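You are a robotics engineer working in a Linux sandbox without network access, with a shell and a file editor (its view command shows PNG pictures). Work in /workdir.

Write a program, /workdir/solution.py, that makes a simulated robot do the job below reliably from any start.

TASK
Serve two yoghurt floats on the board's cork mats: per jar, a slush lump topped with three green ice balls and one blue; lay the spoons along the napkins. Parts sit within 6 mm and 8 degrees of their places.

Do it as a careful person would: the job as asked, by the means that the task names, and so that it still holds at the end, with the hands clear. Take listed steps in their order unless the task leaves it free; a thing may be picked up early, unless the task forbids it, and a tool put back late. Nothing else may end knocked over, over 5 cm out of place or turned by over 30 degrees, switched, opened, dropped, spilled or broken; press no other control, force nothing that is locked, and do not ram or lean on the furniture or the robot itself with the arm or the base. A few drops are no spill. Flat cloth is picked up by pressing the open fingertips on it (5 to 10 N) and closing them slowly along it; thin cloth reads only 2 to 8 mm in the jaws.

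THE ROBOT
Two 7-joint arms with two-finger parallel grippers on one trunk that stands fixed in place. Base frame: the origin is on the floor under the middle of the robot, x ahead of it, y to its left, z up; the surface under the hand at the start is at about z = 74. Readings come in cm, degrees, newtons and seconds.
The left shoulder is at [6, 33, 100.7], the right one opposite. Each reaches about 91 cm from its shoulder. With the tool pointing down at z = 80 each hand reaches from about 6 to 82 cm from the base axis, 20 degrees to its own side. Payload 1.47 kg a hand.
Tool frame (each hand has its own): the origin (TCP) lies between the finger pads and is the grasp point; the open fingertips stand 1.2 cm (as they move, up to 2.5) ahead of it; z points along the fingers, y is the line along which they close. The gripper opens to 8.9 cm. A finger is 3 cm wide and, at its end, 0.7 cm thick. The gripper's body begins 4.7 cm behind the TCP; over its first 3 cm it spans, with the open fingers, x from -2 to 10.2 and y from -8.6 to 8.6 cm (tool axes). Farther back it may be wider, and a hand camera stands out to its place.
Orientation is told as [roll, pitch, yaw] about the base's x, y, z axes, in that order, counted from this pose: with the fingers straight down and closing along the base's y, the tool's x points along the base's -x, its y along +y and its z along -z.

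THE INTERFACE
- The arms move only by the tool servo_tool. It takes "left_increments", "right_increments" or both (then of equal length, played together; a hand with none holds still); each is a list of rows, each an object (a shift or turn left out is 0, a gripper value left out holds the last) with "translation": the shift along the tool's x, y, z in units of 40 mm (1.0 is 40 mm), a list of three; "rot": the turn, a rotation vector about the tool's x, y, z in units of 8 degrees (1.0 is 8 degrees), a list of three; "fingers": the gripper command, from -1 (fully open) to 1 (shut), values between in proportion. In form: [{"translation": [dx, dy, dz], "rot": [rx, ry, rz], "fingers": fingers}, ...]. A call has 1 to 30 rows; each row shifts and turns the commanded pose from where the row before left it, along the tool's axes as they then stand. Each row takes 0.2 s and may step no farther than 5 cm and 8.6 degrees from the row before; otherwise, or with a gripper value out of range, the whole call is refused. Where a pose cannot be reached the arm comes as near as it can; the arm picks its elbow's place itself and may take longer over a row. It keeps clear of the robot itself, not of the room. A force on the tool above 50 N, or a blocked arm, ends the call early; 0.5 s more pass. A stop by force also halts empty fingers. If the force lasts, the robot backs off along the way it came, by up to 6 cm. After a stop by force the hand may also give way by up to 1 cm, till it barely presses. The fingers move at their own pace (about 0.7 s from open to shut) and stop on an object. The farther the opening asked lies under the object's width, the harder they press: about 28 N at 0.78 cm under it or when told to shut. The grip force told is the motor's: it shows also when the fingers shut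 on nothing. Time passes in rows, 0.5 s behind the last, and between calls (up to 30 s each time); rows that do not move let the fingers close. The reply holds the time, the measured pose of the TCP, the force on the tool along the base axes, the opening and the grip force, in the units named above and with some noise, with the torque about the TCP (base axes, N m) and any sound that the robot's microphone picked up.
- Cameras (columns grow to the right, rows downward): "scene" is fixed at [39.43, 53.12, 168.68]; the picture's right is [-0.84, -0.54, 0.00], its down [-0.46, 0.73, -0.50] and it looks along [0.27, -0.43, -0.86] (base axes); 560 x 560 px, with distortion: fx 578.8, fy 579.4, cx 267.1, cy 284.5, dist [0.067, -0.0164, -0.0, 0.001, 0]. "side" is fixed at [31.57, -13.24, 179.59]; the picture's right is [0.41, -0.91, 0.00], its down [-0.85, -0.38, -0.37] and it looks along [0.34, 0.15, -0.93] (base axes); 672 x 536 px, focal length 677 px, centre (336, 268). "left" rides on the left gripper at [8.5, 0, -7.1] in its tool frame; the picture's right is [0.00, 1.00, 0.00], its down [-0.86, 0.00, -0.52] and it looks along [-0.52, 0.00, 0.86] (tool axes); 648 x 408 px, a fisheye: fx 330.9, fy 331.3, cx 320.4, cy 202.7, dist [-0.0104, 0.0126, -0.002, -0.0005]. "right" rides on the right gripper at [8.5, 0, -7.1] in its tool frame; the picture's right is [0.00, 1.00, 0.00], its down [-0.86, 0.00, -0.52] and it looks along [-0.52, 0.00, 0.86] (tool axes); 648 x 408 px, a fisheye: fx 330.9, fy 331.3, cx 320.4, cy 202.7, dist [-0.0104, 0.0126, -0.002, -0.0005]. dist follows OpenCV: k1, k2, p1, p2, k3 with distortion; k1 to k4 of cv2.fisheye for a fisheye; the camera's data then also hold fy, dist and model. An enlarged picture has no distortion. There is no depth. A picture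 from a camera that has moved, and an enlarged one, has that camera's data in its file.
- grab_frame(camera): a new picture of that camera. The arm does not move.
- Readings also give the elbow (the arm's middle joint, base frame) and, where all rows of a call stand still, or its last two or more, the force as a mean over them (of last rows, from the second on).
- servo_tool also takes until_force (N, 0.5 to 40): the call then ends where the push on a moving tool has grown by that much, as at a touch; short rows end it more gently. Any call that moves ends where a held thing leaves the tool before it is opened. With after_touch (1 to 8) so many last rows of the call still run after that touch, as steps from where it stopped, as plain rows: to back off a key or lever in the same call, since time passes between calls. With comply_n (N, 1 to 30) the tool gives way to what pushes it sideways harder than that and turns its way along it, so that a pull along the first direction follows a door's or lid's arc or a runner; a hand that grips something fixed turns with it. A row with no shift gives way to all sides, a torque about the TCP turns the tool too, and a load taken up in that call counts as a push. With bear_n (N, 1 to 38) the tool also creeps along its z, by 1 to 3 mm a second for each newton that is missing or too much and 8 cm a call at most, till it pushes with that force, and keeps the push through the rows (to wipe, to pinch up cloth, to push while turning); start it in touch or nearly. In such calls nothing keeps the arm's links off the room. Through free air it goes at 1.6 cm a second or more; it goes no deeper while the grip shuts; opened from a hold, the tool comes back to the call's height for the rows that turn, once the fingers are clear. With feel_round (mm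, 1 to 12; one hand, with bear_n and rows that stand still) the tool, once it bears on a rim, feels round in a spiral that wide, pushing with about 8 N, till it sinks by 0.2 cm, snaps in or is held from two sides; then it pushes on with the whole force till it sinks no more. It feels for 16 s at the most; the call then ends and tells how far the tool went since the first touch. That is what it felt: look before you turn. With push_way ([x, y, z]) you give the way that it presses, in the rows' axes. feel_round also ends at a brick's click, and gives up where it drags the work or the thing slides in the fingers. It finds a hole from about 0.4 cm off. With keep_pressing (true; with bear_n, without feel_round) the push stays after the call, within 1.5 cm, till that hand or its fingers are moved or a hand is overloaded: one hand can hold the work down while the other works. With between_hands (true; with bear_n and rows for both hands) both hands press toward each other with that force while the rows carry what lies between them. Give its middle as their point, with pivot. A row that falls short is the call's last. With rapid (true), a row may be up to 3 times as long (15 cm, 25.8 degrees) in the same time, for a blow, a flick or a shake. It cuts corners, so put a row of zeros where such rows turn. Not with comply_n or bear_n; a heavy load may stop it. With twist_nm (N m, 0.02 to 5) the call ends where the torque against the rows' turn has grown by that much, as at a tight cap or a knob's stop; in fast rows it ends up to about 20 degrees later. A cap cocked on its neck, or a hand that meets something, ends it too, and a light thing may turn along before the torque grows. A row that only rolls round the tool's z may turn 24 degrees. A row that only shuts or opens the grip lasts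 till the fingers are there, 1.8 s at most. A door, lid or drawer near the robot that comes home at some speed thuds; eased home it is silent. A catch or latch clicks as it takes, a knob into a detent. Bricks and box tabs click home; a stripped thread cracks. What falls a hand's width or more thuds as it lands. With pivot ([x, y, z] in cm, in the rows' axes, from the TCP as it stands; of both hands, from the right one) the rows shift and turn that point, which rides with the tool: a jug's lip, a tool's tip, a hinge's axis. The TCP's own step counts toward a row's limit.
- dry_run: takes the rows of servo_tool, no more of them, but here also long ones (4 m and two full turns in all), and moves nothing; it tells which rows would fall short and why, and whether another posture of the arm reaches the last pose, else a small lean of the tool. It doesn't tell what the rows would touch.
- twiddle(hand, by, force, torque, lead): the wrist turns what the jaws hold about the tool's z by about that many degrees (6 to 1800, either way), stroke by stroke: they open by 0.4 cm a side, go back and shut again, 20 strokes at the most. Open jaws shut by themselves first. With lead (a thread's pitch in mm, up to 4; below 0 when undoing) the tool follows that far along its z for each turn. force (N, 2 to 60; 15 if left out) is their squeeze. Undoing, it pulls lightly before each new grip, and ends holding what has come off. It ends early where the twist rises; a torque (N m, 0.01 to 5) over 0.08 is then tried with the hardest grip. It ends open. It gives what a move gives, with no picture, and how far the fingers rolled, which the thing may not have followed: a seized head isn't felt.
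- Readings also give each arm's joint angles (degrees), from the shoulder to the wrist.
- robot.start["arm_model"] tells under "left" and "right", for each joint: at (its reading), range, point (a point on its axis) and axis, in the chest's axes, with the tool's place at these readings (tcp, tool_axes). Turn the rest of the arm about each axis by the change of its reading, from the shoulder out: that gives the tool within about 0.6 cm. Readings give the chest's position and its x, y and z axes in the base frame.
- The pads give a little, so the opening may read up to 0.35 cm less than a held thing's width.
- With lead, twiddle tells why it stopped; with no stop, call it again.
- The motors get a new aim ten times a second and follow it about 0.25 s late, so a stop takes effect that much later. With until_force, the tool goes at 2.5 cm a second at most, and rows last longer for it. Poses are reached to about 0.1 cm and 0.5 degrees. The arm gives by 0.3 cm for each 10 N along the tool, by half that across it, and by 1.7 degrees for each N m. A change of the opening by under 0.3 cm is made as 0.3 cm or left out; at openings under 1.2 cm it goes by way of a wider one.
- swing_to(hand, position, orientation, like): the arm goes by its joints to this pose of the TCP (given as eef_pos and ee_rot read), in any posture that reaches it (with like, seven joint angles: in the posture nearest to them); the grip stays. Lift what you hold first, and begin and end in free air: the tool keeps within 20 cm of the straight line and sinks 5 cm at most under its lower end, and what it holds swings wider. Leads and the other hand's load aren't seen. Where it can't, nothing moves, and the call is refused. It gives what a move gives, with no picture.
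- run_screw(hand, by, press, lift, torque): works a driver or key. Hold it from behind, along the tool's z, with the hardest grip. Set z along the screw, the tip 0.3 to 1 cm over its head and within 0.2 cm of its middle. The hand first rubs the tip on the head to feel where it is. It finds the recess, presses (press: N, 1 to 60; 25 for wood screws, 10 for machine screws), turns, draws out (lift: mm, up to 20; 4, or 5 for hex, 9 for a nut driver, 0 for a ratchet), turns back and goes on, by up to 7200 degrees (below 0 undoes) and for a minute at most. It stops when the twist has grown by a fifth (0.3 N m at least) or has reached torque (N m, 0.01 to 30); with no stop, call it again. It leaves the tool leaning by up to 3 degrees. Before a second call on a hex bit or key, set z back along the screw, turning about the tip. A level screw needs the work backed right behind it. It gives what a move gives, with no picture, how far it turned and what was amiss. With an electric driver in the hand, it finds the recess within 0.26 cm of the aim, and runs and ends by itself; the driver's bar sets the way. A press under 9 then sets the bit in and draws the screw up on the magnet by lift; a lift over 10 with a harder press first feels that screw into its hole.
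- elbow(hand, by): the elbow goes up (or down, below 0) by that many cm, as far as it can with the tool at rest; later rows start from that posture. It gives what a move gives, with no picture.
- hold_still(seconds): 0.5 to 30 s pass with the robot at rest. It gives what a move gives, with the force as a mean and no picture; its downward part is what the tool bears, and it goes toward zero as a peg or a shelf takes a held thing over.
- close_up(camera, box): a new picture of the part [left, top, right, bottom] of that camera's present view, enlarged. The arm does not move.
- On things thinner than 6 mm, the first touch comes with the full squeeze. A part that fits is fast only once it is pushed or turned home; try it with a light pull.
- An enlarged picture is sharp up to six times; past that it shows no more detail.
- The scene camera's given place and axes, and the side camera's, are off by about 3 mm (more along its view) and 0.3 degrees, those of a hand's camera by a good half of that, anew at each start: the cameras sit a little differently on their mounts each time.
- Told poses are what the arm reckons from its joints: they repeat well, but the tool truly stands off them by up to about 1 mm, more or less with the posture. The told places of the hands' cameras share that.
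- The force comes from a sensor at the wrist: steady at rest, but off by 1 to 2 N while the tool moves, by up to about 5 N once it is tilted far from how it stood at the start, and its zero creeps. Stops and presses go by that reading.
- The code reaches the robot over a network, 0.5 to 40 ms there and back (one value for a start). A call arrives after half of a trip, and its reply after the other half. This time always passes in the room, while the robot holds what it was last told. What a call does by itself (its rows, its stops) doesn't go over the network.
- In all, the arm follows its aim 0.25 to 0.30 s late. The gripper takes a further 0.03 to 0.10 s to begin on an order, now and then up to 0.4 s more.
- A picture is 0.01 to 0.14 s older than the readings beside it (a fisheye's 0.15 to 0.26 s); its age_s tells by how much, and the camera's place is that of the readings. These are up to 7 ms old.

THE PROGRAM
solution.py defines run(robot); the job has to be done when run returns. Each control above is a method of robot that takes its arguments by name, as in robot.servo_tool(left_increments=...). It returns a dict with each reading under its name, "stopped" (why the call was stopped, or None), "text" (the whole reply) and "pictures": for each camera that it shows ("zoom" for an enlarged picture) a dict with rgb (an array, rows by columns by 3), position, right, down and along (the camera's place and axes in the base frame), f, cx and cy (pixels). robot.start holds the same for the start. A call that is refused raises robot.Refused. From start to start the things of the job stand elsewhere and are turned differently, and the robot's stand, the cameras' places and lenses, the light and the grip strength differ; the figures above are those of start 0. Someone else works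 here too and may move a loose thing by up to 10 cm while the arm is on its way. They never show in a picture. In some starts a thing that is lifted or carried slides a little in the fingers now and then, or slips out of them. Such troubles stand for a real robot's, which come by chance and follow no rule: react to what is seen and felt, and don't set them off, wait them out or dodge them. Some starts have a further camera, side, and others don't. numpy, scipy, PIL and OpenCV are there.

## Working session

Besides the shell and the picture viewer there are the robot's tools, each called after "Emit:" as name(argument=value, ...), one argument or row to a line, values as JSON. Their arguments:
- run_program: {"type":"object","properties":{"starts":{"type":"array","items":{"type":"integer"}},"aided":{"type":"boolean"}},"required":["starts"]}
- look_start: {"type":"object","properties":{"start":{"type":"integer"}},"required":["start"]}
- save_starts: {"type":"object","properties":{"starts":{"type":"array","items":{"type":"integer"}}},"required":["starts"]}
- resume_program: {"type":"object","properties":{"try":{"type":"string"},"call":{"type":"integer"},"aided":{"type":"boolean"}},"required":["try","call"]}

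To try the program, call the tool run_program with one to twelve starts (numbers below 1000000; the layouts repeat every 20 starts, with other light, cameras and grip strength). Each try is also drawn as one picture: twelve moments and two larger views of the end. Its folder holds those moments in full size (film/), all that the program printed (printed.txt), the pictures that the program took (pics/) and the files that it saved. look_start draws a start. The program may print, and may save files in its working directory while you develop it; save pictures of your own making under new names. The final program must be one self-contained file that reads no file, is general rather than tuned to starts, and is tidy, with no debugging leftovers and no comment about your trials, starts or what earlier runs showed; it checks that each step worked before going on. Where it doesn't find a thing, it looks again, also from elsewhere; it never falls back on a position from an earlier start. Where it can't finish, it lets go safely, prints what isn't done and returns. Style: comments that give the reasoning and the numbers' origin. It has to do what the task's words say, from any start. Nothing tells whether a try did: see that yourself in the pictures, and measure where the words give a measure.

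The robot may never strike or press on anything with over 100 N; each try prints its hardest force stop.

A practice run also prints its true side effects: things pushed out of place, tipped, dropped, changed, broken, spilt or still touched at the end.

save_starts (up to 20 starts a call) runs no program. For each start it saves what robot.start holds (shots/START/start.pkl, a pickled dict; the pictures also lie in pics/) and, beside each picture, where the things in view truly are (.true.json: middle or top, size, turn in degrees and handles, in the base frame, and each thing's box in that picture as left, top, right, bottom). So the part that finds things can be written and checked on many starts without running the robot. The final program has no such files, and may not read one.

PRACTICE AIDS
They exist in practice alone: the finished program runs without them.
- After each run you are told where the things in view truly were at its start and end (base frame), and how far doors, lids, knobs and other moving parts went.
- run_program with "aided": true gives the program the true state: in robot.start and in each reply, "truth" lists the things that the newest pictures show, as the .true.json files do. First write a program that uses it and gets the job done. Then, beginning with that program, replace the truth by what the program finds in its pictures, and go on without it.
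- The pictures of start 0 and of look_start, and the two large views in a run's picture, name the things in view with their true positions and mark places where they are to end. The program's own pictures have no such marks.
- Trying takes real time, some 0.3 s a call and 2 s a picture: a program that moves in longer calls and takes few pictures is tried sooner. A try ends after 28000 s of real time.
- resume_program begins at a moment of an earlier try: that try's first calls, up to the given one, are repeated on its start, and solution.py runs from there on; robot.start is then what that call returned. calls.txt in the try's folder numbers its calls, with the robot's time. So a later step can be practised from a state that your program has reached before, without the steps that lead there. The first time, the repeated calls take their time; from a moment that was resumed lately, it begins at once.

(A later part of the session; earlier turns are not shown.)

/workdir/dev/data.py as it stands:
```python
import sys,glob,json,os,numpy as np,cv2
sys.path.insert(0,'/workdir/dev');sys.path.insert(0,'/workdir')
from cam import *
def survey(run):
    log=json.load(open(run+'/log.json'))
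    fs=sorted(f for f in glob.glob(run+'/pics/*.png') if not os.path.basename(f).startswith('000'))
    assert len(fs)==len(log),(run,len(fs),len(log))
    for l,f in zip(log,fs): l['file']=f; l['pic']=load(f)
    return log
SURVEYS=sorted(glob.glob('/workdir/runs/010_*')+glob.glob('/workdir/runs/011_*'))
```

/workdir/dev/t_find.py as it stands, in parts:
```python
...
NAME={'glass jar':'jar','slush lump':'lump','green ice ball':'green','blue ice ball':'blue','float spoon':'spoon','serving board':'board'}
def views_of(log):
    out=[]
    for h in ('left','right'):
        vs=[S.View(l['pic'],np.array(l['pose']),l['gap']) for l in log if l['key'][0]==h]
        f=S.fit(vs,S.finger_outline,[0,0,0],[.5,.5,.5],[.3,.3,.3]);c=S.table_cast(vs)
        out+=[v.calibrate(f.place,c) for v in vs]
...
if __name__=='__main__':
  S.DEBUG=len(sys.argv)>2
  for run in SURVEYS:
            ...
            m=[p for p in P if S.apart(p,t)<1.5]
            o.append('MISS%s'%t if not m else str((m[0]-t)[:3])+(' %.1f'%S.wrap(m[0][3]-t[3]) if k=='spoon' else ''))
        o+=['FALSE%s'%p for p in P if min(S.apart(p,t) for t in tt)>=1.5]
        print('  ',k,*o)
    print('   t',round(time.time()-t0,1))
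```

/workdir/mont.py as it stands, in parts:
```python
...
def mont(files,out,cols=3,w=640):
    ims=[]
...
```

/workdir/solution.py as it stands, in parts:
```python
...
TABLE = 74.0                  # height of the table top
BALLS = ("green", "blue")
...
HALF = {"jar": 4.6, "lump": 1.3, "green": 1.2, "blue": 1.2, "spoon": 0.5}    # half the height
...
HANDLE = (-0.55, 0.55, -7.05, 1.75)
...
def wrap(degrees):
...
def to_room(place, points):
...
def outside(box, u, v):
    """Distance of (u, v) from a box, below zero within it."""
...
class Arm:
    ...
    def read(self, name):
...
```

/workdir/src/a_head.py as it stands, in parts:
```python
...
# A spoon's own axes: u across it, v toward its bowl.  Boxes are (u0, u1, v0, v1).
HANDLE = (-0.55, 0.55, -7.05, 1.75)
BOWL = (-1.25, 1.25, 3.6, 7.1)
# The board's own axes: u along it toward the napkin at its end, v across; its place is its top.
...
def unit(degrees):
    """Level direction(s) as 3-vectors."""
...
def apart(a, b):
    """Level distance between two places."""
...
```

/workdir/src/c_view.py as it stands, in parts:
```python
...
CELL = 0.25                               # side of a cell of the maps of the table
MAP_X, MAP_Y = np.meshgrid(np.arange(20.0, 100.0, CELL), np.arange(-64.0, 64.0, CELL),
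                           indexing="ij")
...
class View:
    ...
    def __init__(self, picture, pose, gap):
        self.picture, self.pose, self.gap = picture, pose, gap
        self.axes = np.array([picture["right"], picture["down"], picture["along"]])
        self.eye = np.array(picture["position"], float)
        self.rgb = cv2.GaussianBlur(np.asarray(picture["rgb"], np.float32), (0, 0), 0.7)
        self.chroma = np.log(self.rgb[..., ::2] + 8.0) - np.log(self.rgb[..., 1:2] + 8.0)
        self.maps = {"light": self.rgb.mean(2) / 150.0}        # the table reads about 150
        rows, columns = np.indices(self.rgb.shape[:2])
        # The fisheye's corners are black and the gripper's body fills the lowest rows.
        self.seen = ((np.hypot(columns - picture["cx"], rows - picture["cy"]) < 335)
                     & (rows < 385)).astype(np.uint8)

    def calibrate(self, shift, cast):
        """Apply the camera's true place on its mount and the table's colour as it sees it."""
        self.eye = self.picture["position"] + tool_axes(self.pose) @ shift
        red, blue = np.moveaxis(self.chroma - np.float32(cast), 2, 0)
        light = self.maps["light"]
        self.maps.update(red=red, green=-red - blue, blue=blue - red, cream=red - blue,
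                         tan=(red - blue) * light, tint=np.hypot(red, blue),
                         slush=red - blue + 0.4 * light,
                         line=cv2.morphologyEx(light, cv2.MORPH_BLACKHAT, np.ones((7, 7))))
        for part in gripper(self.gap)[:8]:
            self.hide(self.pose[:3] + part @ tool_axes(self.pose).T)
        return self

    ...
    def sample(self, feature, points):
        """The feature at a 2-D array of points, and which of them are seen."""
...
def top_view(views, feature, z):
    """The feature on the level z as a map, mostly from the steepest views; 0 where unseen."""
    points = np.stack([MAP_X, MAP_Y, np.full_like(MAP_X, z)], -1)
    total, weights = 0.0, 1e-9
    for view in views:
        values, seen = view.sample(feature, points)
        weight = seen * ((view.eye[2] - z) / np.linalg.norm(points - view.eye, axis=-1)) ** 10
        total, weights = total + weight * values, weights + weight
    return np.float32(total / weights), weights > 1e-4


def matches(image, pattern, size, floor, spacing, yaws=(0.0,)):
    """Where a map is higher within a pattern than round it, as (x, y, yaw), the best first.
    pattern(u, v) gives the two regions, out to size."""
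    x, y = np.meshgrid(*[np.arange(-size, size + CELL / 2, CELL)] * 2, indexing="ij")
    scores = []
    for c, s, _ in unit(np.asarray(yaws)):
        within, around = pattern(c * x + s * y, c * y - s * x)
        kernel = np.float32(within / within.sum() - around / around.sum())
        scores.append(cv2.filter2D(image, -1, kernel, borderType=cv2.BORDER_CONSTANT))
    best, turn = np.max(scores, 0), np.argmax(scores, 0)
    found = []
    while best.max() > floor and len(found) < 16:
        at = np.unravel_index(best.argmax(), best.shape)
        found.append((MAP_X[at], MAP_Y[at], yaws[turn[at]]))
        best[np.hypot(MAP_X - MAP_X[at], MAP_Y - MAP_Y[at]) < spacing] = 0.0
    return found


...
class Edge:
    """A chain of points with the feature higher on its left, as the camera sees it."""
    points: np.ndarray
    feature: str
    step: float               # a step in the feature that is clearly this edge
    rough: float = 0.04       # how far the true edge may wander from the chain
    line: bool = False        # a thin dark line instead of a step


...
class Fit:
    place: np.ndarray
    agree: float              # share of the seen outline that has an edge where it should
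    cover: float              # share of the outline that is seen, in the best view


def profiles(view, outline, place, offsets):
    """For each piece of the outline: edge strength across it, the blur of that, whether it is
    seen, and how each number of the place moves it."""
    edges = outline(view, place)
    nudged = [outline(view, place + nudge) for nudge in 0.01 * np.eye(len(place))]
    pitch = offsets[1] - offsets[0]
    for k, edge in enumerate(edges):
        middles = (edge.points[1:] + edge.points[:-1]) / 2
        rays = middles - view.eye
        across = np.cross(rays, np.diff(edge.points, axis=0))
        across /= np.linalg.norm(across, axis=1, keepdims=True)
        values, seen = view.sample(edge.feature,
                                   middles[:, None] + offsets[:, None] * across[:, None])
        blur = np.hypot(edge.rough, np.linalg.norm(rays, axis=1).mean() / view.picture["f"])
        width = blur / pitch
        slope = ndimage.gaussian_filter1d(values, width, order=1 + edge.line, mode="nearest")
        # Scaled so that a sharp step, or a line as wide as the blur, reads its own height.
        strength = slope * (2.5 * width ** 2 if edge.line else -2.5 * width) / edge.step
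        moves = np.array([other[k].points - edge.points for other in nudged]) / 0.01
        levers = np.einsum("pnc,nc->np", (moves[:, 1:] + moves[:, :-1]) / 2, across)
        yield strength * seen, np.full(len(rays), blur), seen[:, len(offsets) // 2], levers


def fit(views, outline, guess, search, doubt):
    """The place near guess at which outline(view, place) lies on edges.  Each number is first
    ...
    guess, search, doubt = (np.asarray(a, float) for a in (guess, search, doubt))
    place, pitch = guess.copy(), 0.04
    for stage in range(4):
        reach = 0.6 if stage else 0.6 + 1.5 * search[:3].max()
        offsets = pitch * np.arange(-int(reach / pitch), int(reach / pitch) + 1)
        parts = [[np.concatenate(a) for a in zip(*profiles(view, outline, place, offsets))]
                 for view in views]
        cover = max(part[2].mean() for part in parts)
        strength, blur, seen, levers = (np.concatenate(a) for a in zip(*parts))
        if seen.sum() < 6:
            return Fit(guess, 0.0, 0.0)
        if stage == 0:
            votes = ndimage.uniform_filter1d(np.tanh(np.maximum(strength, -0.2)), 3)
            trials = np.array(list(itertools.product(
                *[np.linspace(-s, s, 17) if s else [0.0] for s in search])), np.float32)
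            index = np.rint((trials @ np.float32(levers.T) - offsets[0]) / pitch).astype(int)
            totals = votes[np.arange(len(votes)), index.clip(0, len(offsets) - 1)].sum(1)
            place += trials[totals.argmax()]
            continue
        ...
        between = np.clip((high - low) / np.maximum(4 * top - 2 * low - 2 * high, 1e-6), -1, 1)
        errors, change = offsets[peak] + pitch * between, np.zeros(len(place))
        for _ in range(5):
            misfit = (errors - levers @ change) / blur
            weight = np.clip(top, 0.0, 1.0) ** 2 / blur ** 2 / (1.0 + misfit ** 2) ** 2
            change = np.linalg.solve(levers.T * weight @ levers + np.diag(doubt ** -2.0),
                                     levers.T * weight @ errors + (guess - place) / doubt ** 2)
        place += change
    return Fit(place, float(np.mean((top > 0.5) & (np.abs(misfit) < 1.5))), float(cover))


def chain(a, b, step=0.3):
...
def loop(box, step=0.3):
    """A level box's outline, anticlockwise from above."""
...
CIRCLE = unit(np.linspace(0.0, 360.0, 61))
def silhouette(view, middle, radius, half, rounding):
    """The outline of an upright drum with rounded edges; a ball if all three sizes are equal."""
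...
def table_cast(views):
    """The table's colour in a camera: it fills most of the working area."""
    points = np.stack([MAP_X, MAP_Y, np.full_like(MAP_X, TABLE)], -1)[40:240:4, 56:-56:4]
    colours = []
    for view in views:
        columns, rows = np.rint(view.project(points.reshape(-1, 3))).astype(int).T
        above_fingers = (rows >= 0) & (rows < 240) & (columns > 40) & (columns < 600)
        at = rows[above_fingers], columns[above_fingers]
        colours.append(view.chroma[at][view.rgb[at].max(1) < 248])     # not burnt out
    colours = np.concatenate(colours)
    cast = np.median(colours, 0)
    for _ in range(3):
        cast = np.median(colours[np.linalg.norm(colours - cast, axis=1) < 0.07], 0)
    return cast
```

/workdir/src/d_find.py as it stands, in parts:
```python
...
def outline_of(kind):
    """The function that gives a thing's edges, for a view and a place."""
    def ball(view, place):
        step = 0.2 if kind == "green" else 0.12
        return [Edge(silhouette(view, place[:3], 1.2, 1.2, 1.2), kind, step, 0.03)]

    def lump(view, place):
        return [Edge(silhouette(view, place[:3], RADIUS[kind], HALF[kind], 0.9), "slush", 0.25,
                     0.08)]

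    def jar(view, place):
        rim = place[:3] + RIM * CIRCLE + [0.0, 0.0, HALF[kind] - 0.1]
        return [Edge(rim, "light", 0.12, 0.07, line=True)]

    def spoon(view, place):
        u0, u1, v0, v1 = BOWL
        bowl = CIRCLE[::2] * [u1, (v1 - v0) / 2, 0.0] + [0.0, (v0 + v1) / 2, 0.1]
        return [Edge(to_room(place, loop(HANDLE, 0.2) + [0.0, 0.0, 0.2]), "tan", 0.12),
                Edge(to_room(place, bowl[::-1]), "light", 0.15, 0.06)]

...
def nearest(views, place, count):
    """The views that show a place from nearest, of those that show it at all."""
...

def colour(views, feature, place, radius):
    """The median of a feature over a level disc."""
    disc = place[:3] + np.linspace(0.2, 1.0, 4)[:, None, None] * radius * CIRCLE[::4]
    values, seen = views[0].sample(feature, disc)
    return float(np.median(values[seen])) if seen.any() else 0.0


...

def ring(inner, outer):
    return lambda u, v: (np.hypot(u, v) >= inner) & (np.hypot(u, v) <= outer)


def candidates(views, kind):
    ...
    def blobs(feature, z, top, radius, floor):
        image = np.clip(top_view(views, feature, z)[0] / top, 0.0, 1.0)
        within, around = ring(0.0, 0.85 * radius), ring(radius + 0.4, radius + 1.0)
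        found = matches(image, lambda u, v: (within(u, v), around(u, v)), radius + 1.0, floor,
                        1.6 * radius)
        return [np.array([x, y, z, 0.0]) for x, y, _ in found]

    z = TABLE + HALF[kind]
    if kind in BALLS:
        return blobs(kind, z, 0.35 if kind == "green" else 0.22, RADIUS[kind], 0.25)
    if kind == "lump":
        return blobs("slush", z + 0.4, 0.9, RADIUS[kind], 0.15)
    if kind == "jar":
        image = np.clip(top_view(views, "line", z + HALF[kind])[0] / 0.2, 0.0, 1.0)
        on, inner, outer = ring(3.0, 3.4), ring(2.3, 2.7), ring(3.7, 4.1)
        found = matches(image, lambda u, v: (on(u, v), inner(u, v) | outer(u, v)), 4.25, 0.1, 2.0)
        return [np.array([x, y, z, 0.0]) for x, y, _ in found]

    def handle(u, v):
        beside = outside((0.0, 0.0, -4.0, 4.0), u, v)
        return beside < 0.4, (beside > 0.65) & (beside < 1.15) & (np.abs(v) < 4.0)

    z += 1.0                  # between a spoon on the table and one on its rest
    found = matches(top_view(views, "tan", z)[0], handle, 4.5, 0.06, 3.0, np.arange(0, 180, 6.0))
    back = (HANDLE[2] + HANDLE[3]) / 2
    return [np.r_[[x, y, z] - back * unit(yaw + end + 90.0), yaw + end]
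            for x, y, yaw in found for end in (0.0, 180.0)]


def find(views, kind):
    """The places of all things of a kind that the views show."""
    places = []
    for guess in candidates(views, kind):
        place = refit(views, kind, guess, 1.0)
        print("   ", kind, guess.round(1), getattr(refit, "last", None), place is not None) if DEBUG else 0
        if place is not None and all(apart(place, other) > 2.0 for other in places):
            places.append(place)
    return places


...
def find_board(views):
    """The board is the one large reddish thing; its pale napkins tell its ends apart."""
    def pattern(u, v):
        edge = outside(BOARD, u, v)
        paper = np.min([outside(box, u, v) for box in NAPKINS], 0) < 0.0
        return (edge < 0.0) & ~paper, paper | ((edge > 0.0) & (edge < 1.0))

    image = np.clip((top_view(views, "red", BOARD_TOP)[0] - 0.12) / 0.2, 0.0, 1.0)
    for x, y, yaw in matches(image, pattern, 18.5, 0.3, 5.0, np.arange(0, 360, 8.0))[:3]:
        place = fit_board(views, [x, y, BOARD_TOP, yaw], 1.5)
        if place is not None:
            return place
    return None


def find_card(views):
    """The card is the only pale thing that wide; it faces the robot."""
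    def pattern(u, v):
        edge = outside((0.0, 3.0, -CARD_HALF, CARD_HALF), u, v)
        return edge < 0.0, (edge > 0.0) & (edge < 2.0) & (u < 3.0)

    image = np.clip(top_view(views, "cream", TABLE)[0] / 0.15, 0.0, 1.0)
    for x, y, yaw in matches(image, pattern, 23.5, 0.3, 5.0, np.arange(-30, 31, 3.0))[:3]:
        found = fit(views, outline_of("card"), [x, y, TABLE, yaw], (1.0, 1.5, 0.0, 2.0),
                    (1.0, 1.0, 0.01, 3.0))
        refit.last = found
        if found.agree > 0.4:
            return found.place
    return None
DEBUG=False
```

View /workdir/m.png

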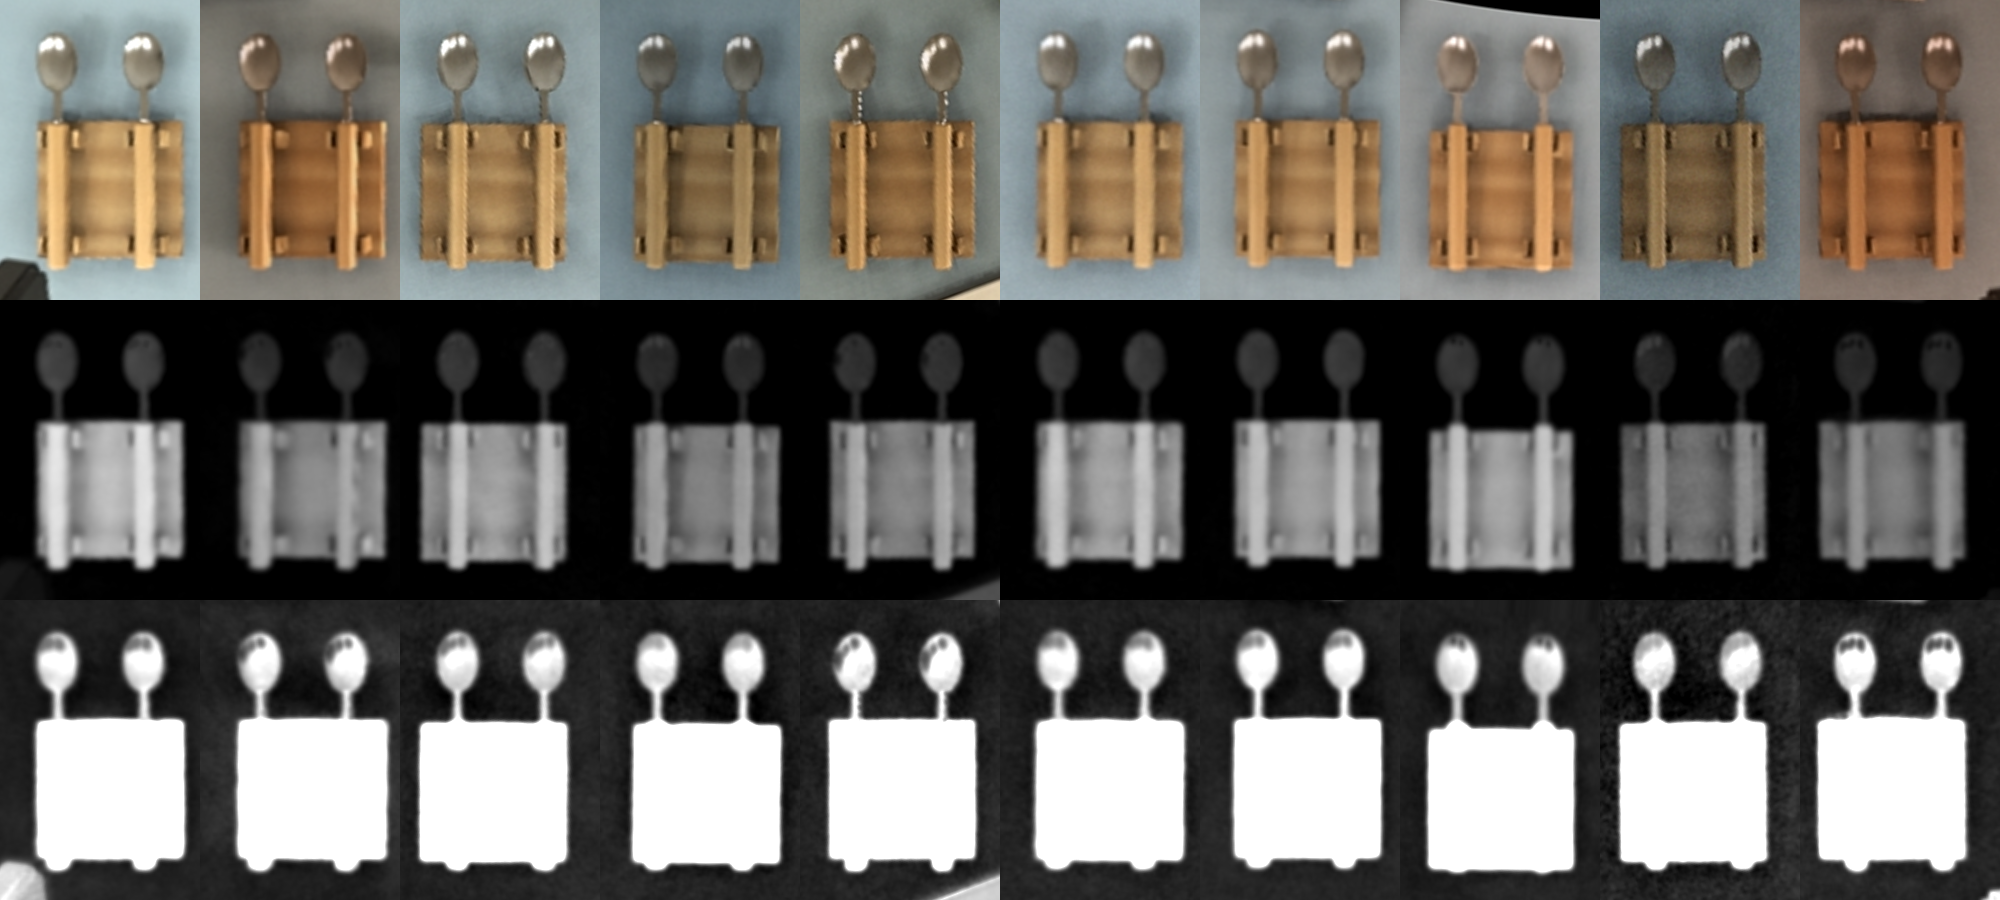

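```bash
cd /workdir && python3 - <<'E'
s=open('src/c_view.py').read()
s=s.replace('''slush=red - blue + 0.4 * light,''','''slush=red - blue + 0.4 * light, steel=red - blue - 0.5 * light,''')
s=s.replace('''        self.maps = {"light": self.rgb.mean(2) / 150.0}        # the table reads about 150
''','''        self.maps = {"light": self.rgb.mean(2) / 150.0,        # the table reads about 150
                     "burnt": np.float32(self.rgb.max(2) > 248)}
''')
s=s.replace('''        total, weights = total''','''        weight *= 1.0 - 0.99 * view.sample("burnt", points)[0]
        total, weights = total''')
s=s.replace("return np.float32(total / weights), weights > 1e-4","return np.float32(total / weights)")
s=s.replace('''[view.rgb[at].max(1) < 248])     # not burnt out''','''[view.maps["burnt"][at] == 0])''')
s=s.replace('''np.arange(20.0, 100.0, CELL), np.arange(-64.0, 64.0, CELL)''','''np.arange(20.0, 100.0, CELL), np.arange(-62.0, 62.0, CELL)''')
s=s.replace('''    line: bool = False        # a thin dark line instead of a step
''','''    form: str = "step"        # or "either" side higher, or a thin dark "line"
''')
s=s.replace('''        slope = ndimage.gaussian_filter1d(values, width, order=1 + edge.line, mode="nearest")
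        # Scaled so that a sharp step, or a line as wide as the blur, reads its own height.
        strength = slope * (2.5 * width ** 2 if edge.line else -2.5 * width) / edge.step
''','''        order = 2 if edge.form == "line" else 1
        slope = ndimage.gaussian_filter1d(values, width, order=order, mode="nearest")
        # Scaled so that a sharp step, or a line as wide as the blur, reads its own height.
        strength = 2.5 * (-width) ** order * slope / edge.step
        if edge.form == "either":
            strength = np.abs(strength)
''')
s=s.replace('''        yield strength * seen, np.full(len(rays), blur), seen[:, len(offsets) // 2], levers
''','''        yield (strength * seen, np.full(len(rays), blur), seen[:, len(offsets) // 2], levers,
               np.full(len(rays), k))
''')
s=s.replace('''seen, and how each number of the place moves it."""''','''seen, how each number of the place moves it, and which edge it belongs to."""''')
s=s.replace("strength, blur, seen, levers = (np","strength, blur, seen, levers, owner = (np")
s=s.replace("return Fit(guess, 0.0, 0.0)","return Fit(guess, 0.0, 0.0, 0.0)")
s=s.replace('''    return Fit(place, float(np.mean((top > 0.5) & (np.abs(misfit) < 1.5))), float(cover))''','''    good, owner = (top > 0.5) & (np.abs(misfit) < 1.5), owner[seen]
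    return Fit(place, good.mean(), min(good[owner == k].mean() for k in set(owner)), cover)''')
s=s.replace('''    cover: float ''','''    weakest: float            # the same for the worst of its edges
    cover: float ''')
open('src/c_view.py','w').write(s)
s=open('src/d_find.py').read()
s=s.replace('0.07, line=True)','0.07, "line")').replace('''Edge(to_room(place, bowl[::-1]), "light", 0.15, 0.06)''','''Edge(to_room(place, bowl), "steel", 0.2, 0.06, "either")''')
s=s.replace('"tan", 0.12),','"tan", 0.1, 0.06),')
s=s.replace(', z)[0] /',', z) /').replace('HALF[kind])[0] /','HALF[kind]) /').replace('BOARD_TOP)[0] -','BOARD_TOP) -').replace('TABLE)[0] /','TABLE) /')
a=s.index('def colour(');b=s.index('def ring(')
s=s[:a]+'''def looks_like(view, kind, place):
    """Whether the colour within a fitted outline is that of the kind."""
    middle, radius = {"jar": (-1.0, 2.0), "lump": (0.5, 1.6)}.get(kind, (0.0, 0.8))
    points = np.linspace(0.2, 1.0, 4)[:, None, None] * radius * CIRCLE[::4] + [0.0, 0.0, middle]
    if kind == "spoon":
        points = chain((0.0, -6.0, 0.4), (0.0, 1.0, 0.4))[None]

    def colour(feature):
        values, seen = view.sample(feature, to_room(place, points))
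        return np.median(values[seen]) if seen.any() else np.nan

    if not colour("light") > 0.55:            # the dish and the board are darker than any of them
        return False
    if kind in BALLS:
        return colour(kind) > (0.25 if kind == "green" else 0.13)
    if kind == "spoon":
        return colour("cream") > 0.35 and colour("green") > -0.05
    creamy = colour("cream") > 0.28 and colour("red") < 0.27 and colour("green") < 0.22
    return creamy or colour("burnt") > 0.5


def refit(views, kind, place, search=0.6):
    """The place of a thing that lies about at the given one, or None if it is not there.  Views
    are tried singly, as two cameras disagree by up to 0.4 cm from afar."""
    turn = 5.0 if kind == "spoon" else 0.0
    enough = {"jar": 0.35, "spoon": 0.45}.get(kind, 0.6)
    for view in nearest(views, place, 2):
        found = fit([view], outline_of(kind), place, (search, search, 0.0, turn),
                    (1.0, 1.0, 0.3, 10.0))
        print("   ", kind, place.round(1), found, looks_like(view, kind, found.place)) if DEBUG else 0
        if (found.weakest > enough and found.cover > 0.5 and looks_like(view, kind, found.place)
                and -0.8 < found.place[2] - HALF[kind] - TABLE < 2.6):
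            return found.place
    return None


'''+s[b:]
a=s.index('    def handle(u, v)');b=s.index('def find(views')
s=s[:a]+'''    def spoon(u, v):
        edge = np.minimum(outside((0.0, 0.0, -6.5, 1.2), u, v) - 0.55,
                          outside((0.0, 0.0, 4.85, 5.85), u, v) - 1.2)
        return edge < -0.1, (edge > 0.1) & (edge < 0.6)

    z += 1.2                  # between a spoon on the table and one on its rest
    found = matches(top_view(views, "tan", z), spoon, 8.0, 0.06, 2.5, np.arange(0, 360, 6.0))
    # On paper the bowl does not show in this map, so the handle is tried both ways round.
    return [np.r_[to_room(np.array([x, y, z, yaw]), [0.0, back, 0.0]), yaw + turn]
            for x, y, yaw in found for back, turn in ((0.0, 0.0), (HANDLE[2] + HANDLE[3], 180.0))]


'''+s[b:]
s=s.replace('''        print("   ", kind, guess.round(1), getattr(refit, "last", None), place is not None) if DEBUG else 0
''','')
open('src/d_find.py','w').write(s)
s=open('dev/t_find.py').read()
s=s.replace("""            o.append('MISS%s'%t if not m else str((m[0]-t)[:3])+(' %.1f'%S.wrap(m[0][3]-t[3]) if k=='spoon' else ''))
""","""            if not m: o.append('MISS%s'%t)
            else: E.setdefault(k,[]).append(np.r_[(m[0]-t)[:3],S.wrap(m[0][3]-t[3])*(k=='spoon')])
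""").replace("        print('  ',k,*o)","        if o: print('  ',k,*o)").replace("    print('   t',round(time.time()-t0,1))","  for k,e in E.items(): print(k,len(e),np.mean(e,0),np.std(e,0),np.abs(e).max(0))").replace("  S.DEBUG=","  E={};S.DEBUG=")
open('dev/t_find.py','w').write(s)
E
cat src/[a-z]_*.py > solution.py; cd dev; time python3 t_find.py
```

```text
art26 card [85.13 -6.62 74.    2.23] 0.96 board [-0.08 -0.01] 0.3 0.94
   jar FALSE[58.49 -2.07 78.67  0.  ] FALSE[ 49.96 -28.48  78.7    0.  ]
   blue MISS[ 48.9 -42.2  75.2 130. ]
   spoon MISS[ 70.8 -23.1  76.1 -81. ]
tart5 card [84.62 -5.3  74.   -0.59] 0.61 board [ 0.22 -0.11] 0.1 0.87
   jar FALSE[ 59.92 -24.1   78.52   0.  ] FALSE[49.4  38.35 78.59  0.  ] FALSE[ 60.52 -17.34  78.64   0.  ]
   spoon MISS[ 73.5 -28.4  76.1 -95. ]
art27 card [82.47 10.39 74.    3.38] 0.99 board [0.01 0.03] 0.1 0.94
   spoon MISS[ 73.  -25.2  76.1 -98. ] FALSE[ 19.02 -52.48  75.83 180.16]
art35 card [85.73 -3.15 74.    3.49] 0.98 board [-0.02 -0.04] -0.4 0.94
   spoon MISS[ 74.4 -25.3  76.1 -84. ]
art37 card [86.39 -9.27 74.   -0.39] 0.97 board [0.05 0.01] 0.5 0.94
   spoon FALSE[ 64.29 -34.43  75.74 430.24]
t5046 card [85.21 -6.85 74.    1.98] 0.94 board [-0.04 -0.1 ] 0.1 0.96
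   jar FALSE[58.37  3.03 78.57  0.  ]
   spoon MISS[ 70.8 -23.1  76.1 -81. ] MISS[ 71.6 -28.3  76.1 -81. ]
t5049 card [83.39 -9.74 74.   -5.15] 0.97 board [0.11 0.05] 0.5 0.94
   jar FALSE[ 65.33 -13.02  78.51   0.  ] FALSE[ 59.83 -15.    78.54   0.  ] FALSE[58.33 30.88 78.47  0.  ] FALSE[ 59.65 -21.14  78.55   0.  ] FALSE[ 53.65 -27.    78.53   0.  ] FALSE[ 54.57 -12.28  78.59   0.  ]
   spoon MISS[ 71.4 -26.4  76.1 -87. ] FALSE[ 66.37 -32.16  75.86 452.55]
t5051 card [84.7  22.16 74.    6.8 ] 0.98 board [-0.09 -0.  ] -0.1 0.94
   jar FALSE[59.65 43.94 78.44  0.  ] FALSE[68.42  1.21 78.75  0.  ] FALSE[76.24 49.88 78.74  0.  ] FALSE[ 26.83 -58.97  78.62   0.  ] FALSE[58.58 45.69 78.52  0.  ] FALSE[50.72 26.74 78.71  0.  ]
   green MISS[ 47.8  14.2  75.2 138. ]
   spoon MISS[ 80.8  -5.4  76.1 -75. ] MISS[ 82.1 -10.4  76.1 -75. ]
t5052 card [86.81 18.76 74.    0.4 ] 0.96 board [0.01 0.08] 0.0 0.96
   spoon MISS[  74.1  -17.9   76.1 -100. ] MISS[  73.2  -23.1   76.1 -100. ]
t5058 card [82.47 -3.18 74.   -3.59] 0.97 board [-0.    0.03] -0.1 0.94
   jar FALSE[41.87 31.61 78.55  0.  ] FALSE[42.34 33.73 78.65  0.  ]
   spoon MISS[ 71.3 -19.8  76.1 -88. ] MISS[ 71.5 -25.   76.1 -88. ]
jar 20 [0.04 0.02 0.   0.  ] [0.07 0.07 0.12 0.  ] [0.21 0.17 0.3  0.  ]
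lump 20 [-0.05 -0.04  0.64  0.  ] [0.16 0.17 0.15 0.  ] [0.31 0.41 0.84 0.  ]
green 59 [-0.01 -0.03 -0.23  0.  ] [0.09 0.11 0.15 0.  ] [0.24 0.37 0.81 0.  ]
blue 19 [-0.04 -0.05 -0.13  0.  ] [0.1  0.1  0.07 0.  ] [0.26 0.35 0.32 0.  ]
spoon 7 [-0.07  0.02 -0.42  0.15] [0.08 0.16 0.06 0.26] [0.13 0.28 0.53 0.59]
real	0m45.288s
user	0m56.446s
sys	0m3.305s
```

```bash
cd /workdir/dev; cat > t_shape.py <<'E'
from t_find import *
import pickle
D=[]
for run in SURVEYS:
    log=survey(run); T=list({(t['name'],tuple(t['centre'])):t for l in log for t in l['truth']}.values())
    D.append((run,views_of(log),T))
def each(kind,n=1):
    for run,vs,T in D:
        for t in T:
            if NAME.get(t['name'])==kind:
                p=np.r_[t['centre'],t['yaw']]
                for v in S.nearest(vs,p,n): yield run,v,p
def show(name,R): R=np.array(R);print(name,len(R),np.median(R,0),R.std(0))
for k,st in (('green',.2),('blue',.12)):
    show(k,[S.fit([v],lambda v,q:[S.Edge(S.silhouette(v,np.r_[q[:2],p[2]],q[2],q[2],q[2]),k,st,.03)],np.r_[p[:2],1.2],(.5,.5,0),(1,1,1)).place[2:] for _,v,p in each(k)])
show('lump',[S.fit([v],lambda v,q:[S.Edge(S.silhouette(v,np.r_[q[:2],p[2]],q[2],1.3,q[3]),'slush',.25,.08)],np.r_[p[:2],2.5,.9],(.5,.5,0,0),(1,1,1,.3)).place[2:] for _,v,p in each('lump',2)])
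def sp(v,q,p):
    pl=np.r_[q[:2],p[2:]];h=q[2]
    H=S.loop(S.HANDLE,.2)*[h/.55,1,1];H[:,1]=q[3]+(H[:,1]+7.05)/8.8*(q[4]-q[3])
    B=S.CIRCLE[::2]*[q[5],q[6],0]+[0,q[7],.1]
    return [S.Edge(S.to_room(pl,H+[0,0,.2]),'tan',.1,.06),S.Edge(S.to_room(pl,B),'steel',.2,.06,'either')]
R=[]
for run,v,p in each('spoon'):
    f=S.fit([v],lambda v,q:sp(v,q,p),np.r_[p[:2],.55,-7.05,1.75,1.25,1.75,5.35],(.3,.3,0,0,0,0,0,0)[:2]+(0,)*6,(.1,.1,1,1,1,1,1,1));R.append(np.r_[f.place[2:],f.agree,f.weakest])
show('spoon',R)
for run,v,p in each('jar',2):
    f=S.fit([v],S.outline_of('jar'),p,(.5,.5,0,0),(1,1,.3,1));print(run[-4:],round(S.apart(v.eye,p)),round(f.agree,2),round(f.cover,1),end=' | ')
E
python3 t_shape.py; python3 t_find.py 5049 jar spoon | cut -c1-220 | sed 's/np.float64//g;s/array//;s/\(0\.[0-9][0-9]\)[0-9]*/\1/g' | awk '/True$/ || /FALSE|MISS/'
```

```text
green 60 [1.15] [0.03]
blue 20 [1.12] [0.04]
lump 40 [2.62 0.87] [0.03 0.11]
spoon 20 [ 0.5  -7.11  1.63  1.24  1.66  5.14  0.95  0.82] [0.03 0.07 0.06 0.04 0.09 0.09 0.04 0.08]
rt26 15 0.75 1.0 | rt26 33 0.71 0.9 | rt26 4 1.0 1.0 | rt26 23 0.68 1.0 | art5 8 1.0 1.0 | art5 19 0.77 1.0 | art5 3 1.0 1.0 | art5 21 0.7 1.0 | rt27 10 1.0 1.0 | rt27 34 0.63 1.0 | rt27 2 1.0 1.0 | rt27 23 0.68 1.0 | rt35 6 0.95 1.0 | rt35 25 0.68 1.0 | rt35 7 1.0 1.0 | rt35 25 0.65 1.0 | rt37 16 0.87 0.8 | rt37 23 0.68 1.0 | rt37 6 1.0 1.0 | rt37 24 0.68 1.0 | 5046 12 0.95 1.0 | 5046 14 1.0 0.3 | 5046 7 0.88 1.0 | 5046 23 0.7 1.0 | 5049 14 0.73 1.0 | 5049 25 0.78 1.0 | 5049 16 0.97 0.6 | 5049 24 0.7 1.0 | 5051 14 0.97 1.0 | 5051 17 0.87 1.0 | 5051 18 0.88 1.0 | 5051 42 0.91 0.4 | 5052 7 0.98 1.0 | 5052 33 0.67 1.0 | 5052 7 1.0 1.0 | 5052 22 0.67 1.0 | 5058 9 0.88 1.0 | 5058 16 0.75 1.0 | 5058 7 1.0 1.0 | 5058 23 0.68 0.9 |     jar [84.  31.8 78.6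  0. ] Fit(place=([84.18, 31.73, 78.6 ,  0.  ]), agree=(0.97), weakest=(0.97), cover=(0.6)) True
    jar [82.5 17.2 78.6  0. ] Fit(place=([82.7 , 17.22, 78.57,  0.  ]), agree=(0.73), weakest=(0.73), cover=(1.0)) True
    jar [ 60.  -12.8  78.6   0. ] Fit(place=([ 60.1 , -12.73,  78.49,   0.  ]), agree=(0.3), weakest=(0.3), cover=(1.0)) True
    jar [ 66.  -13.2  78.6   0. ] Fit(place=([ 65.33, -13.02,  78.51,   0.  ]), agree=(0.41), weakest=(0.41), cover=(1.0)) True
    jar [ 59.8 -24.8  78.6   0. ] Fit(place=([ 59.69, -24.09,  78.64,   0.  ]), agree=(0.43), weakest=(0.43), cover=(0.38)) True
    jar [ 59.8 -24.8  78.6   0. ] Fit(place=([ 59.65, -23.78,  78.62,   0.  ]), agree=(0.28), weakest=(0.28), cover=(0.65)) True
    jar [ 59.8 -15.2  78.6   0. ] Fit(place=([ 59.83, -15.  ,  78.54,   0.  ]), agree=(0.38), weakest=(0.38), cover=(1.0)) True
    jar [58.2 30.5 78.6  0. ] Fit(place=([58.33, 30.88, 78.47,  0.  ]), agree=(0.41), weakest=(0.41), cover=(1.0)) True
    jar [ 59.8 -20.8  78.6   0. ] Fit(place=([ 59.65, -21.14,  78.55,   0.  ]), agree=(0.36), weakest=(0.36), cover=(0.95)) True
    jar [ 61.8 -19.   78.6   0. ] Fit(place=([ 61.43, -19.05,  78.63,   0.  ]), agree=(0.28), weakest=(0.28), cover=(1.0)) True
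    jar [ 54.2 -27.   78.6   0. ] Fit(place=([ 53.65, -27.  ,  78.53,   0.  ]), agree=(0.37), weakest=(0.37), cover=(0.75)) True
    jar [ 53.8 -12.5  78.6   0. ] Fit(place=([ 54.57, -12.28,  78.59,   0.  ]), agree=(0.41), weakest=(0.41), cover=(0.68)) True
    jar [ 59.8 -32.5  78.6   0. ] Fit(place=([ 59.57, -33.3 ,  78.74,   0.  ]), agree=(0.2), weakest=(0.2), cover=(1.0)) True
   jar FALSE[ 65.33 -13.02  78.51   0.  ] FALSE[ 59.83 -15.    78.54   0.  ] FALSE[58.33 30.88 78.47  0.  ] FALSE[ 59.65 -21.14  78.55   0.  ] FALSE[ 53.65 -27.    78.53   0.  ] FALSE[ 54.57 -12.28  78.59   0.  ]
    spoon [ 72.5 -21.4  75.7 360. ] Fit(place=([ 72.44, -22.71,  75.75, 363.5 ]), agree=(0.26), weakest=(0.0), cover=(1.0)) True
    spoon [ 65.5 -36.8  75.7 180. ] Fit(place=([ 65.94, -35.92,  75.72, 182.83]), agree=(0.15), weakest=(0.0), cover=(1.0)) True
    spoon [ 55.5  27.8  75.7 120. ] Fit(place=([ 56.44,  28.36,  75.71, 114.38]), agree=(0.31), weakest=(0.23), cover=(0.57)) True
    spoon [ 71.8 -31.5  75.7 276. ] Fit(place=([ 71.7 , -31.55,  75.66, 273.14]), agree=(0.96), weakest=(0.86), cover=(1.0)) True
    spoon [ 66.5 -32.1  75.7 456. ] Fit(place=([ 66.41, -31.84,  75.71, 452.86]), agree=(0.77), weakest=(0.0), cover=(1.0)) True
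    spoon [ 66.5 -32.1  75.7 456. ] Fit(place=([ 66.37, -32.16,  75.86, 452.55]), agree=(0.88), weakest=(0.88), cover=(0.77)) True
   spoon MISS[ 71.4 -26.4  76.1 -87. ] FALSE[ 66.37 -32.16  75.86 452.55]
```

```bash
cd /workdir && python3 - <<'E'
s=open('src/a_head.py').read()
s=s.replace("HANDLE = (-0.55, 0.55, -7.05, 1.75)","HANDLE = (-0.52, 0.52, -7.1, 1.65)").replace("BOWL = (-1.25, 1.25, 3.6, 7.1)","BOWL = (-1.25, 1.25, 3.5, 6.9)")
open('src/a_head.py','w').write(s)
s=open('src/c_view.py').read()
s=s.replace('''    return Fit(place, good.mean(), min(good[owner == k].mean() for k in set(owner)), cover)''','''    shares = np.bincount(owner[seen], good, owner.max() + 1) / np.maximum(
        np.bincount(owner, seen), 0.4 * np.bincount(owner))
    return Fit(place, good.mean(), shares.min(), cover)''').replace("good, owner = (top > 0.5) & (np.abs(misfit) < 1.5), owner[seen]","good = (top > 0.5) & (np.abs(misfit) < 1.5)")
s=s.replace("# the same for the worst of its edges","# the same for its worst edge, low also if that is hardly seen")
s=s.replace('''        within, around = pattern(c * x + s * y, c * y - s * x)
        kernel = np.float32(within / within.sum() - around / around.sum())
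        scores.append(cv2.filter2D(image, -1, kernel, borderType=cv2.BORDER_CONSTANT))
''','''        within, *sides = (np.float32(region / region.sum())
                          for region in pattern(c * x + s * y, c * y - s * x))
        scores.append(np.min([cv2.filter2D(image, -1, within - side) for side in sides], 0))
''').replace('''    """Where a map is higher within a pattern than round it, as (x, y, yaw), the best first.
    pattern(u, v) gives the two regions, out to size."""''','''    """Where a map is higher within a pattern than on each of its sides, as (x, y, yaw), the best
    first.  pattern(u, v) gives the inner region and the sides, out to size."""''')
open('src/c_view.py','w').write(s)
s=open('src/d_find.py').read()
s=s.replace("1.2, 1.2, 1.2), kind","1.15, 1.15, 1.15), kind").replace("RADIUS[kind], HALF[kind], 0.9), \"slush\", 0.25,\n                     0.08)]","2.6, HALF[kind], 0.9), \"slush\", 0.25, 0.08)]")
s=s.replace('{"jar": 0.35, "spoon": 0.45}.get(kind, 0.6)','0.55')
s=s.replace("(on(u, v), inner(u, v) | outer(u, v)), 4.25","(on(u, v), inner(u, v), outer(u, v)), 4.25")
a=s.index('    def spoon(u, v)');b=s.index('def find(views')
s=s[:a]+'''    def handle(u, v):
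        return [outside((middle - 0.3, middle + 0.3, -4.4, 4.4), u, v) < 0.0
                for middle in (0.0, -1.0, 1.0)]

    z += 1.4                  # most likely it lies on its rest
    found = matches(top_view(views, "tan", z), handle, 4.75, 0.04, 2.5, np.arange(0, 180, 6.0))
    back = (HANDLE[2] + HANDLE[3]) / 2
    return [np.r_[[x, y, z] - back * unit(yaw + end + 90.0), yaw + end]
            for x, y, yaw in found for end in (0.0, 180.0)]


'''+s[b:]
open('src/d_find.py','w').write(s)
E
cat src/[a-z]_*.py > solution.py; cd dev; time python3 t_find.py; python3 t_find.py 26 blue | cut -c1-220 | sed 's/np.float64//g;s/array//;s/\(0\.[0-9][0-9]\)[0-9]*/\1/g' | head -8;python3 t_find.py 5051 green | cut -c1-220 | sed 's/np.float64//g;s/array//;s/\(0\.[0-9][0-9]\)[0-9]*/\1/g' | head -12
```

```text
art26 card [85.13 -6.62 74.    2.23] 0.96 board [-0.08 -0.01] 0.3 0.94
tart5 card [84.62 -5.3  74.   -0.59] 0.61 board [ 0.22 -0.11] 0.1 0.87
   spoon MISS[ 73.9 -23.3  76.1 -95. ] MISS[ 73.5 -28.4  76.1 -95. ]
art27 card [82.47 10.39 74.    3.38] 0.99 board [0.01 0.03] 0.1 0.94
art35 card [85.73 -3.15 74.    3.49] 0.98 board [-0.02 -0.04] -0.4 0.94
art37 card [86.39 -9.27 74.   -0.39] 0.97 board [0.05 0.01] 0.5 0.94
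t5046 card [85.21 -6.85 74.    1.98] 0.94 board [-0.04 -0.1 ] 0.1 0.96
t5049 card [83.39 -9.74 74.   -5.15] 0.97 board [0.11 0.05] 0.5 0.94
t5051 card [84.7  22.16 74.    6.8 ] 0.98 board [-0.09 -0.  ] -0.1 0.94
   green MISS[ 47.8  14.2  75.2 138. ]
t5052 card [86.81 18.76 74.    0.4 ] 0.96 board [0.01 0.08] 0.0 0.96
t5058 card [82.47 -3.18 74.   -3.59] 0.97 board [-0.    0.03] -0.1 0.94
   spoon MISS[ 71.3 -19.8  76.1 -88. ] MISS[ 71.5 -25.   76.1 -88. ]
jar 20 [0.04 0.02 0.   0.  ] [0.07 0.07 0.12 0.  ] [0.21 0.17 0.3  0.  ]
lump 20 [-0.02 -0.03  0.16  0.  ] [0.1  0.07 0.12 0.  ] [0.19 0.21 0.39 0.  ]
green 59 [-0.   -0.01 -0.03  0.  ] [0.08 0.08 0.14 0.  ] [0.29 0.29 0.59 0.  ]
blue 20 [-0.04 -0.02 -0.04  0.  ] [0.09 0.07 0.06 0.  ] [0.22 0.19 0.21 0.  ]
spoon 16 [ 0.02  0.   -0.19  0.17] [0.06 0.08 0.05 0.32] [0.17 0.16 0.29 0.82]
art26 card [85.13 -6.62 74.    2.23] 0.96 board [-0.08 -0.01] 0.3 0.94
    blue [ 61.2 -46.8  75.2   0. ] Fit(place=([ 61.11, -46.89,  75.17,   0.  ]), agree=(0.75), weakest=(0.75), cover=(1.0)) True
    blue [ 49.2 -42.   75.2   0. ] Fit(place=([ 48.94, -42.09,  75.23,   0.  ]), agree=(0.65), weakest=(0.65), cover=(1.0)) True
blue 2 [ 0.02 -0.04 -0.    0.  ] [0.01 0.15 0.03 0.  ] [0.04 0.19 0.03 0.  ]
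t5051 card [84.7  22.16 74.    6.8 ] 0.98 board [-0.09 -0.  ] -0.1 0.94
    green [ 41.5 -27.8  75.2   0. ] Fit(place=([ 41.34, -27.88,  75.27,   0.  ]), agree=(1.0), weakest=(1.0), cover=(1.0)) True
    green [ 47.  -22.5  75.2   0. ] Fit(place=([ 46.99, -22.63,  75.14,   0.  ]), agree=(1.0), weakest=(1.0), cover=(1.0)) True
    green [69.2 -3.5 75.2  0. ] Fit(place=([69.05, -3.49, 75.07,  0.  ]), agree=(1.0), weakest=(1.0), cover=(1.0)) True
    green [ 73.  -25.2  75.2   0. ] Fit(place=([ 72.97, -25.33,  75.16,   0.  ]), agree=(1.0), weakest=(1.0), cover=(1.0)) True
    green [41.2  7.8 75.2  0. ] Fit(place=([41.17,  7.6 , 75.23,  0.  ]), agree=(0.71), weakest=(0.71), cover=(1.0)) True
    green [48.  14.2 75.2  0. ] Fit(place=([47.79, 14.21, 75.27,  0.  ]), agree=(0.53), weakest=(0.53), cover=(1.0)) False
    green [48.  14.2 75.2  0. ] Fit(place=([47.85, 14.29, 75.17,  0.  ]), agree=(0.5), weakest=(0.5), cover=(1.0)) True
    green [49.   9.  75.2  0. ] Fit(place=([48.94,  8.75, 75.21,  0.  ]), agree=(0.0), weakest=(0.0), cover=(1.0)) False
    green [49.   9.  75.2  0. ] Fit(place=([48.91,  8.66, 75.17,  0.  ]), agree=(0.0), weakest=(0.0), cover=(1.0)) False
    green [36.5 -7.8 75.2  0. ] Fit(place=([36.25, -7.77, 75.2 ,  0.  ]), agree=(0.0), weakest=(0.0), cover=(1.0)) False
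    green [36.5 -7.8 75.2  0. ] Fit(place=([36.97, -7.17, 75.16,  0.  ]), agree=(0.08), weakest=(0.08), cover=(1.0)) False
real	0m42.886s
user	0m53.903s
sys	0m3.117s
```

```bash
cd /workdir/dev; for s in 5 5058; do python3 t_find.py $s spoon | cut -c1-220 | sed 's/np.float64//g;s/array//;s/\(0\.[0-9][0-9]\)[0-9]*/\1/g' | grep -E "spoon \[ *7[0-4]" | head -6; done; python3 - <<'E'
from t_find import *
for run in SURVEYS:
    log=survey(run); T=list({(t['name'],tuple(t['centre'])):t for l in log for t in l['truth']}.values())
    vs=views_of(log);p=[np.r_[t['centre'],t['yaw']] for t in T if t['name']=='float spoon'][0]
    v=S.nearest(vs,p,1)[0];P=S.to_room(p,S.chain((0,-6,.4),(0,1,.4))[None])
    print(run[-4:],[round(float(np.median(v.sample(f,P)[0])),2) for f in ('light','cream','green','red')],end=' ')
E
```

```text
    spoon [ 70.  -62.   75.9 270. ] Fit(place=([ 70.31, -62.22,  75.88, 269.81]), agree=(0.35), weakest=(0.06), cover=(1.0)) True
    spoon [ 70.  -62.   75.9 270. ] Fit(place=([ 70.72, -61.16,  75.78, 269.  ]), agree=(0.36), weakest=(0.23), cover=(1.0)) True
    spoon [ 71.  -62.   75.9 270. ] Fit(place=([ 70.6 , -62.  ,  75.89, 269.68]), agree=(0.36), weakest=(0.1), cover=(1.0)) False
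    spoon [ 71.  -62.   75.9 270. ] Fit(place=([ 69.88, -60.86,  75.73, 269.22]), agree=(0.39), weakest=(0.23), cover=(1.0)) True
rt26 [1.25, 0.67, 0.08, 0.3] art5 [1.01, 0.68, 0.09, 0.29] rt27 [1.06, 0.73, 0.1, 0.31] rt35 [0.8, 0.77, 0.11, 0.33] rt37 [0.84, 0.79, 0.13, 0.33] 5046 [1.08, 0.71, 0.09, 0.31] 5049 [1.0, 0.73, 0.11, 0.31] 5051 [1.02, 0.76, 0.12, 0.32] 5052 [0.75, 0.74, 0.1, 0.32] 5058 [0.78, 0.74, 0.11, 0.32] 
```

```bash
cd /workdir/dev; python3 - <<'E'
from t_find import *
from scipy import ndimage
from mont import mont
S.MAP_X,S.MAP_Y=np.meshgrid(np.arange(10,110,.25),np.arange(-75,75,.25),indexing='ij')
ims=[]
for run in SURVEYS:
    vs=views_of(survey(run));t=S.top_view(vs,'tint',74);l=S.top_view(vs,'light',74)
    bare=(t<.085)&(l>.5)
    ims.append(cv2.cvtColor(np.uint8(bare[::-1,::-1]*255),cv2.COLOR_GRAY2BGR))
    r=bare[120:240].mean(0)>.7;c=bare[:,100:500].mean(1)>.6
    print(run[-4:],S.MAP_Y[0,r][[0,-1]],S.MAP_X[c,0][0],end=' | ')
mont(ims,'/workdir/m.png',4,450)
E
```

```text
rt26 [-67.5  67.5] 18.0 | art5 [-62.75  72.5 ] 18.25 | rt27 [-57.75  74.75] 18.25 | rt35 [-67.5  67.5] 18.0 | rt37 [-72.5  62.5] 18.25 | 5046 [-67.5  67.5] 18.0 | 5049 [-67.5  67.5] 18.25 | 5051 [-52.5   74.75] 18.0 | 5052 [-57.5   74.75] 18.25 | 5058 [-62.5  72.5] 18.25 | 
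```

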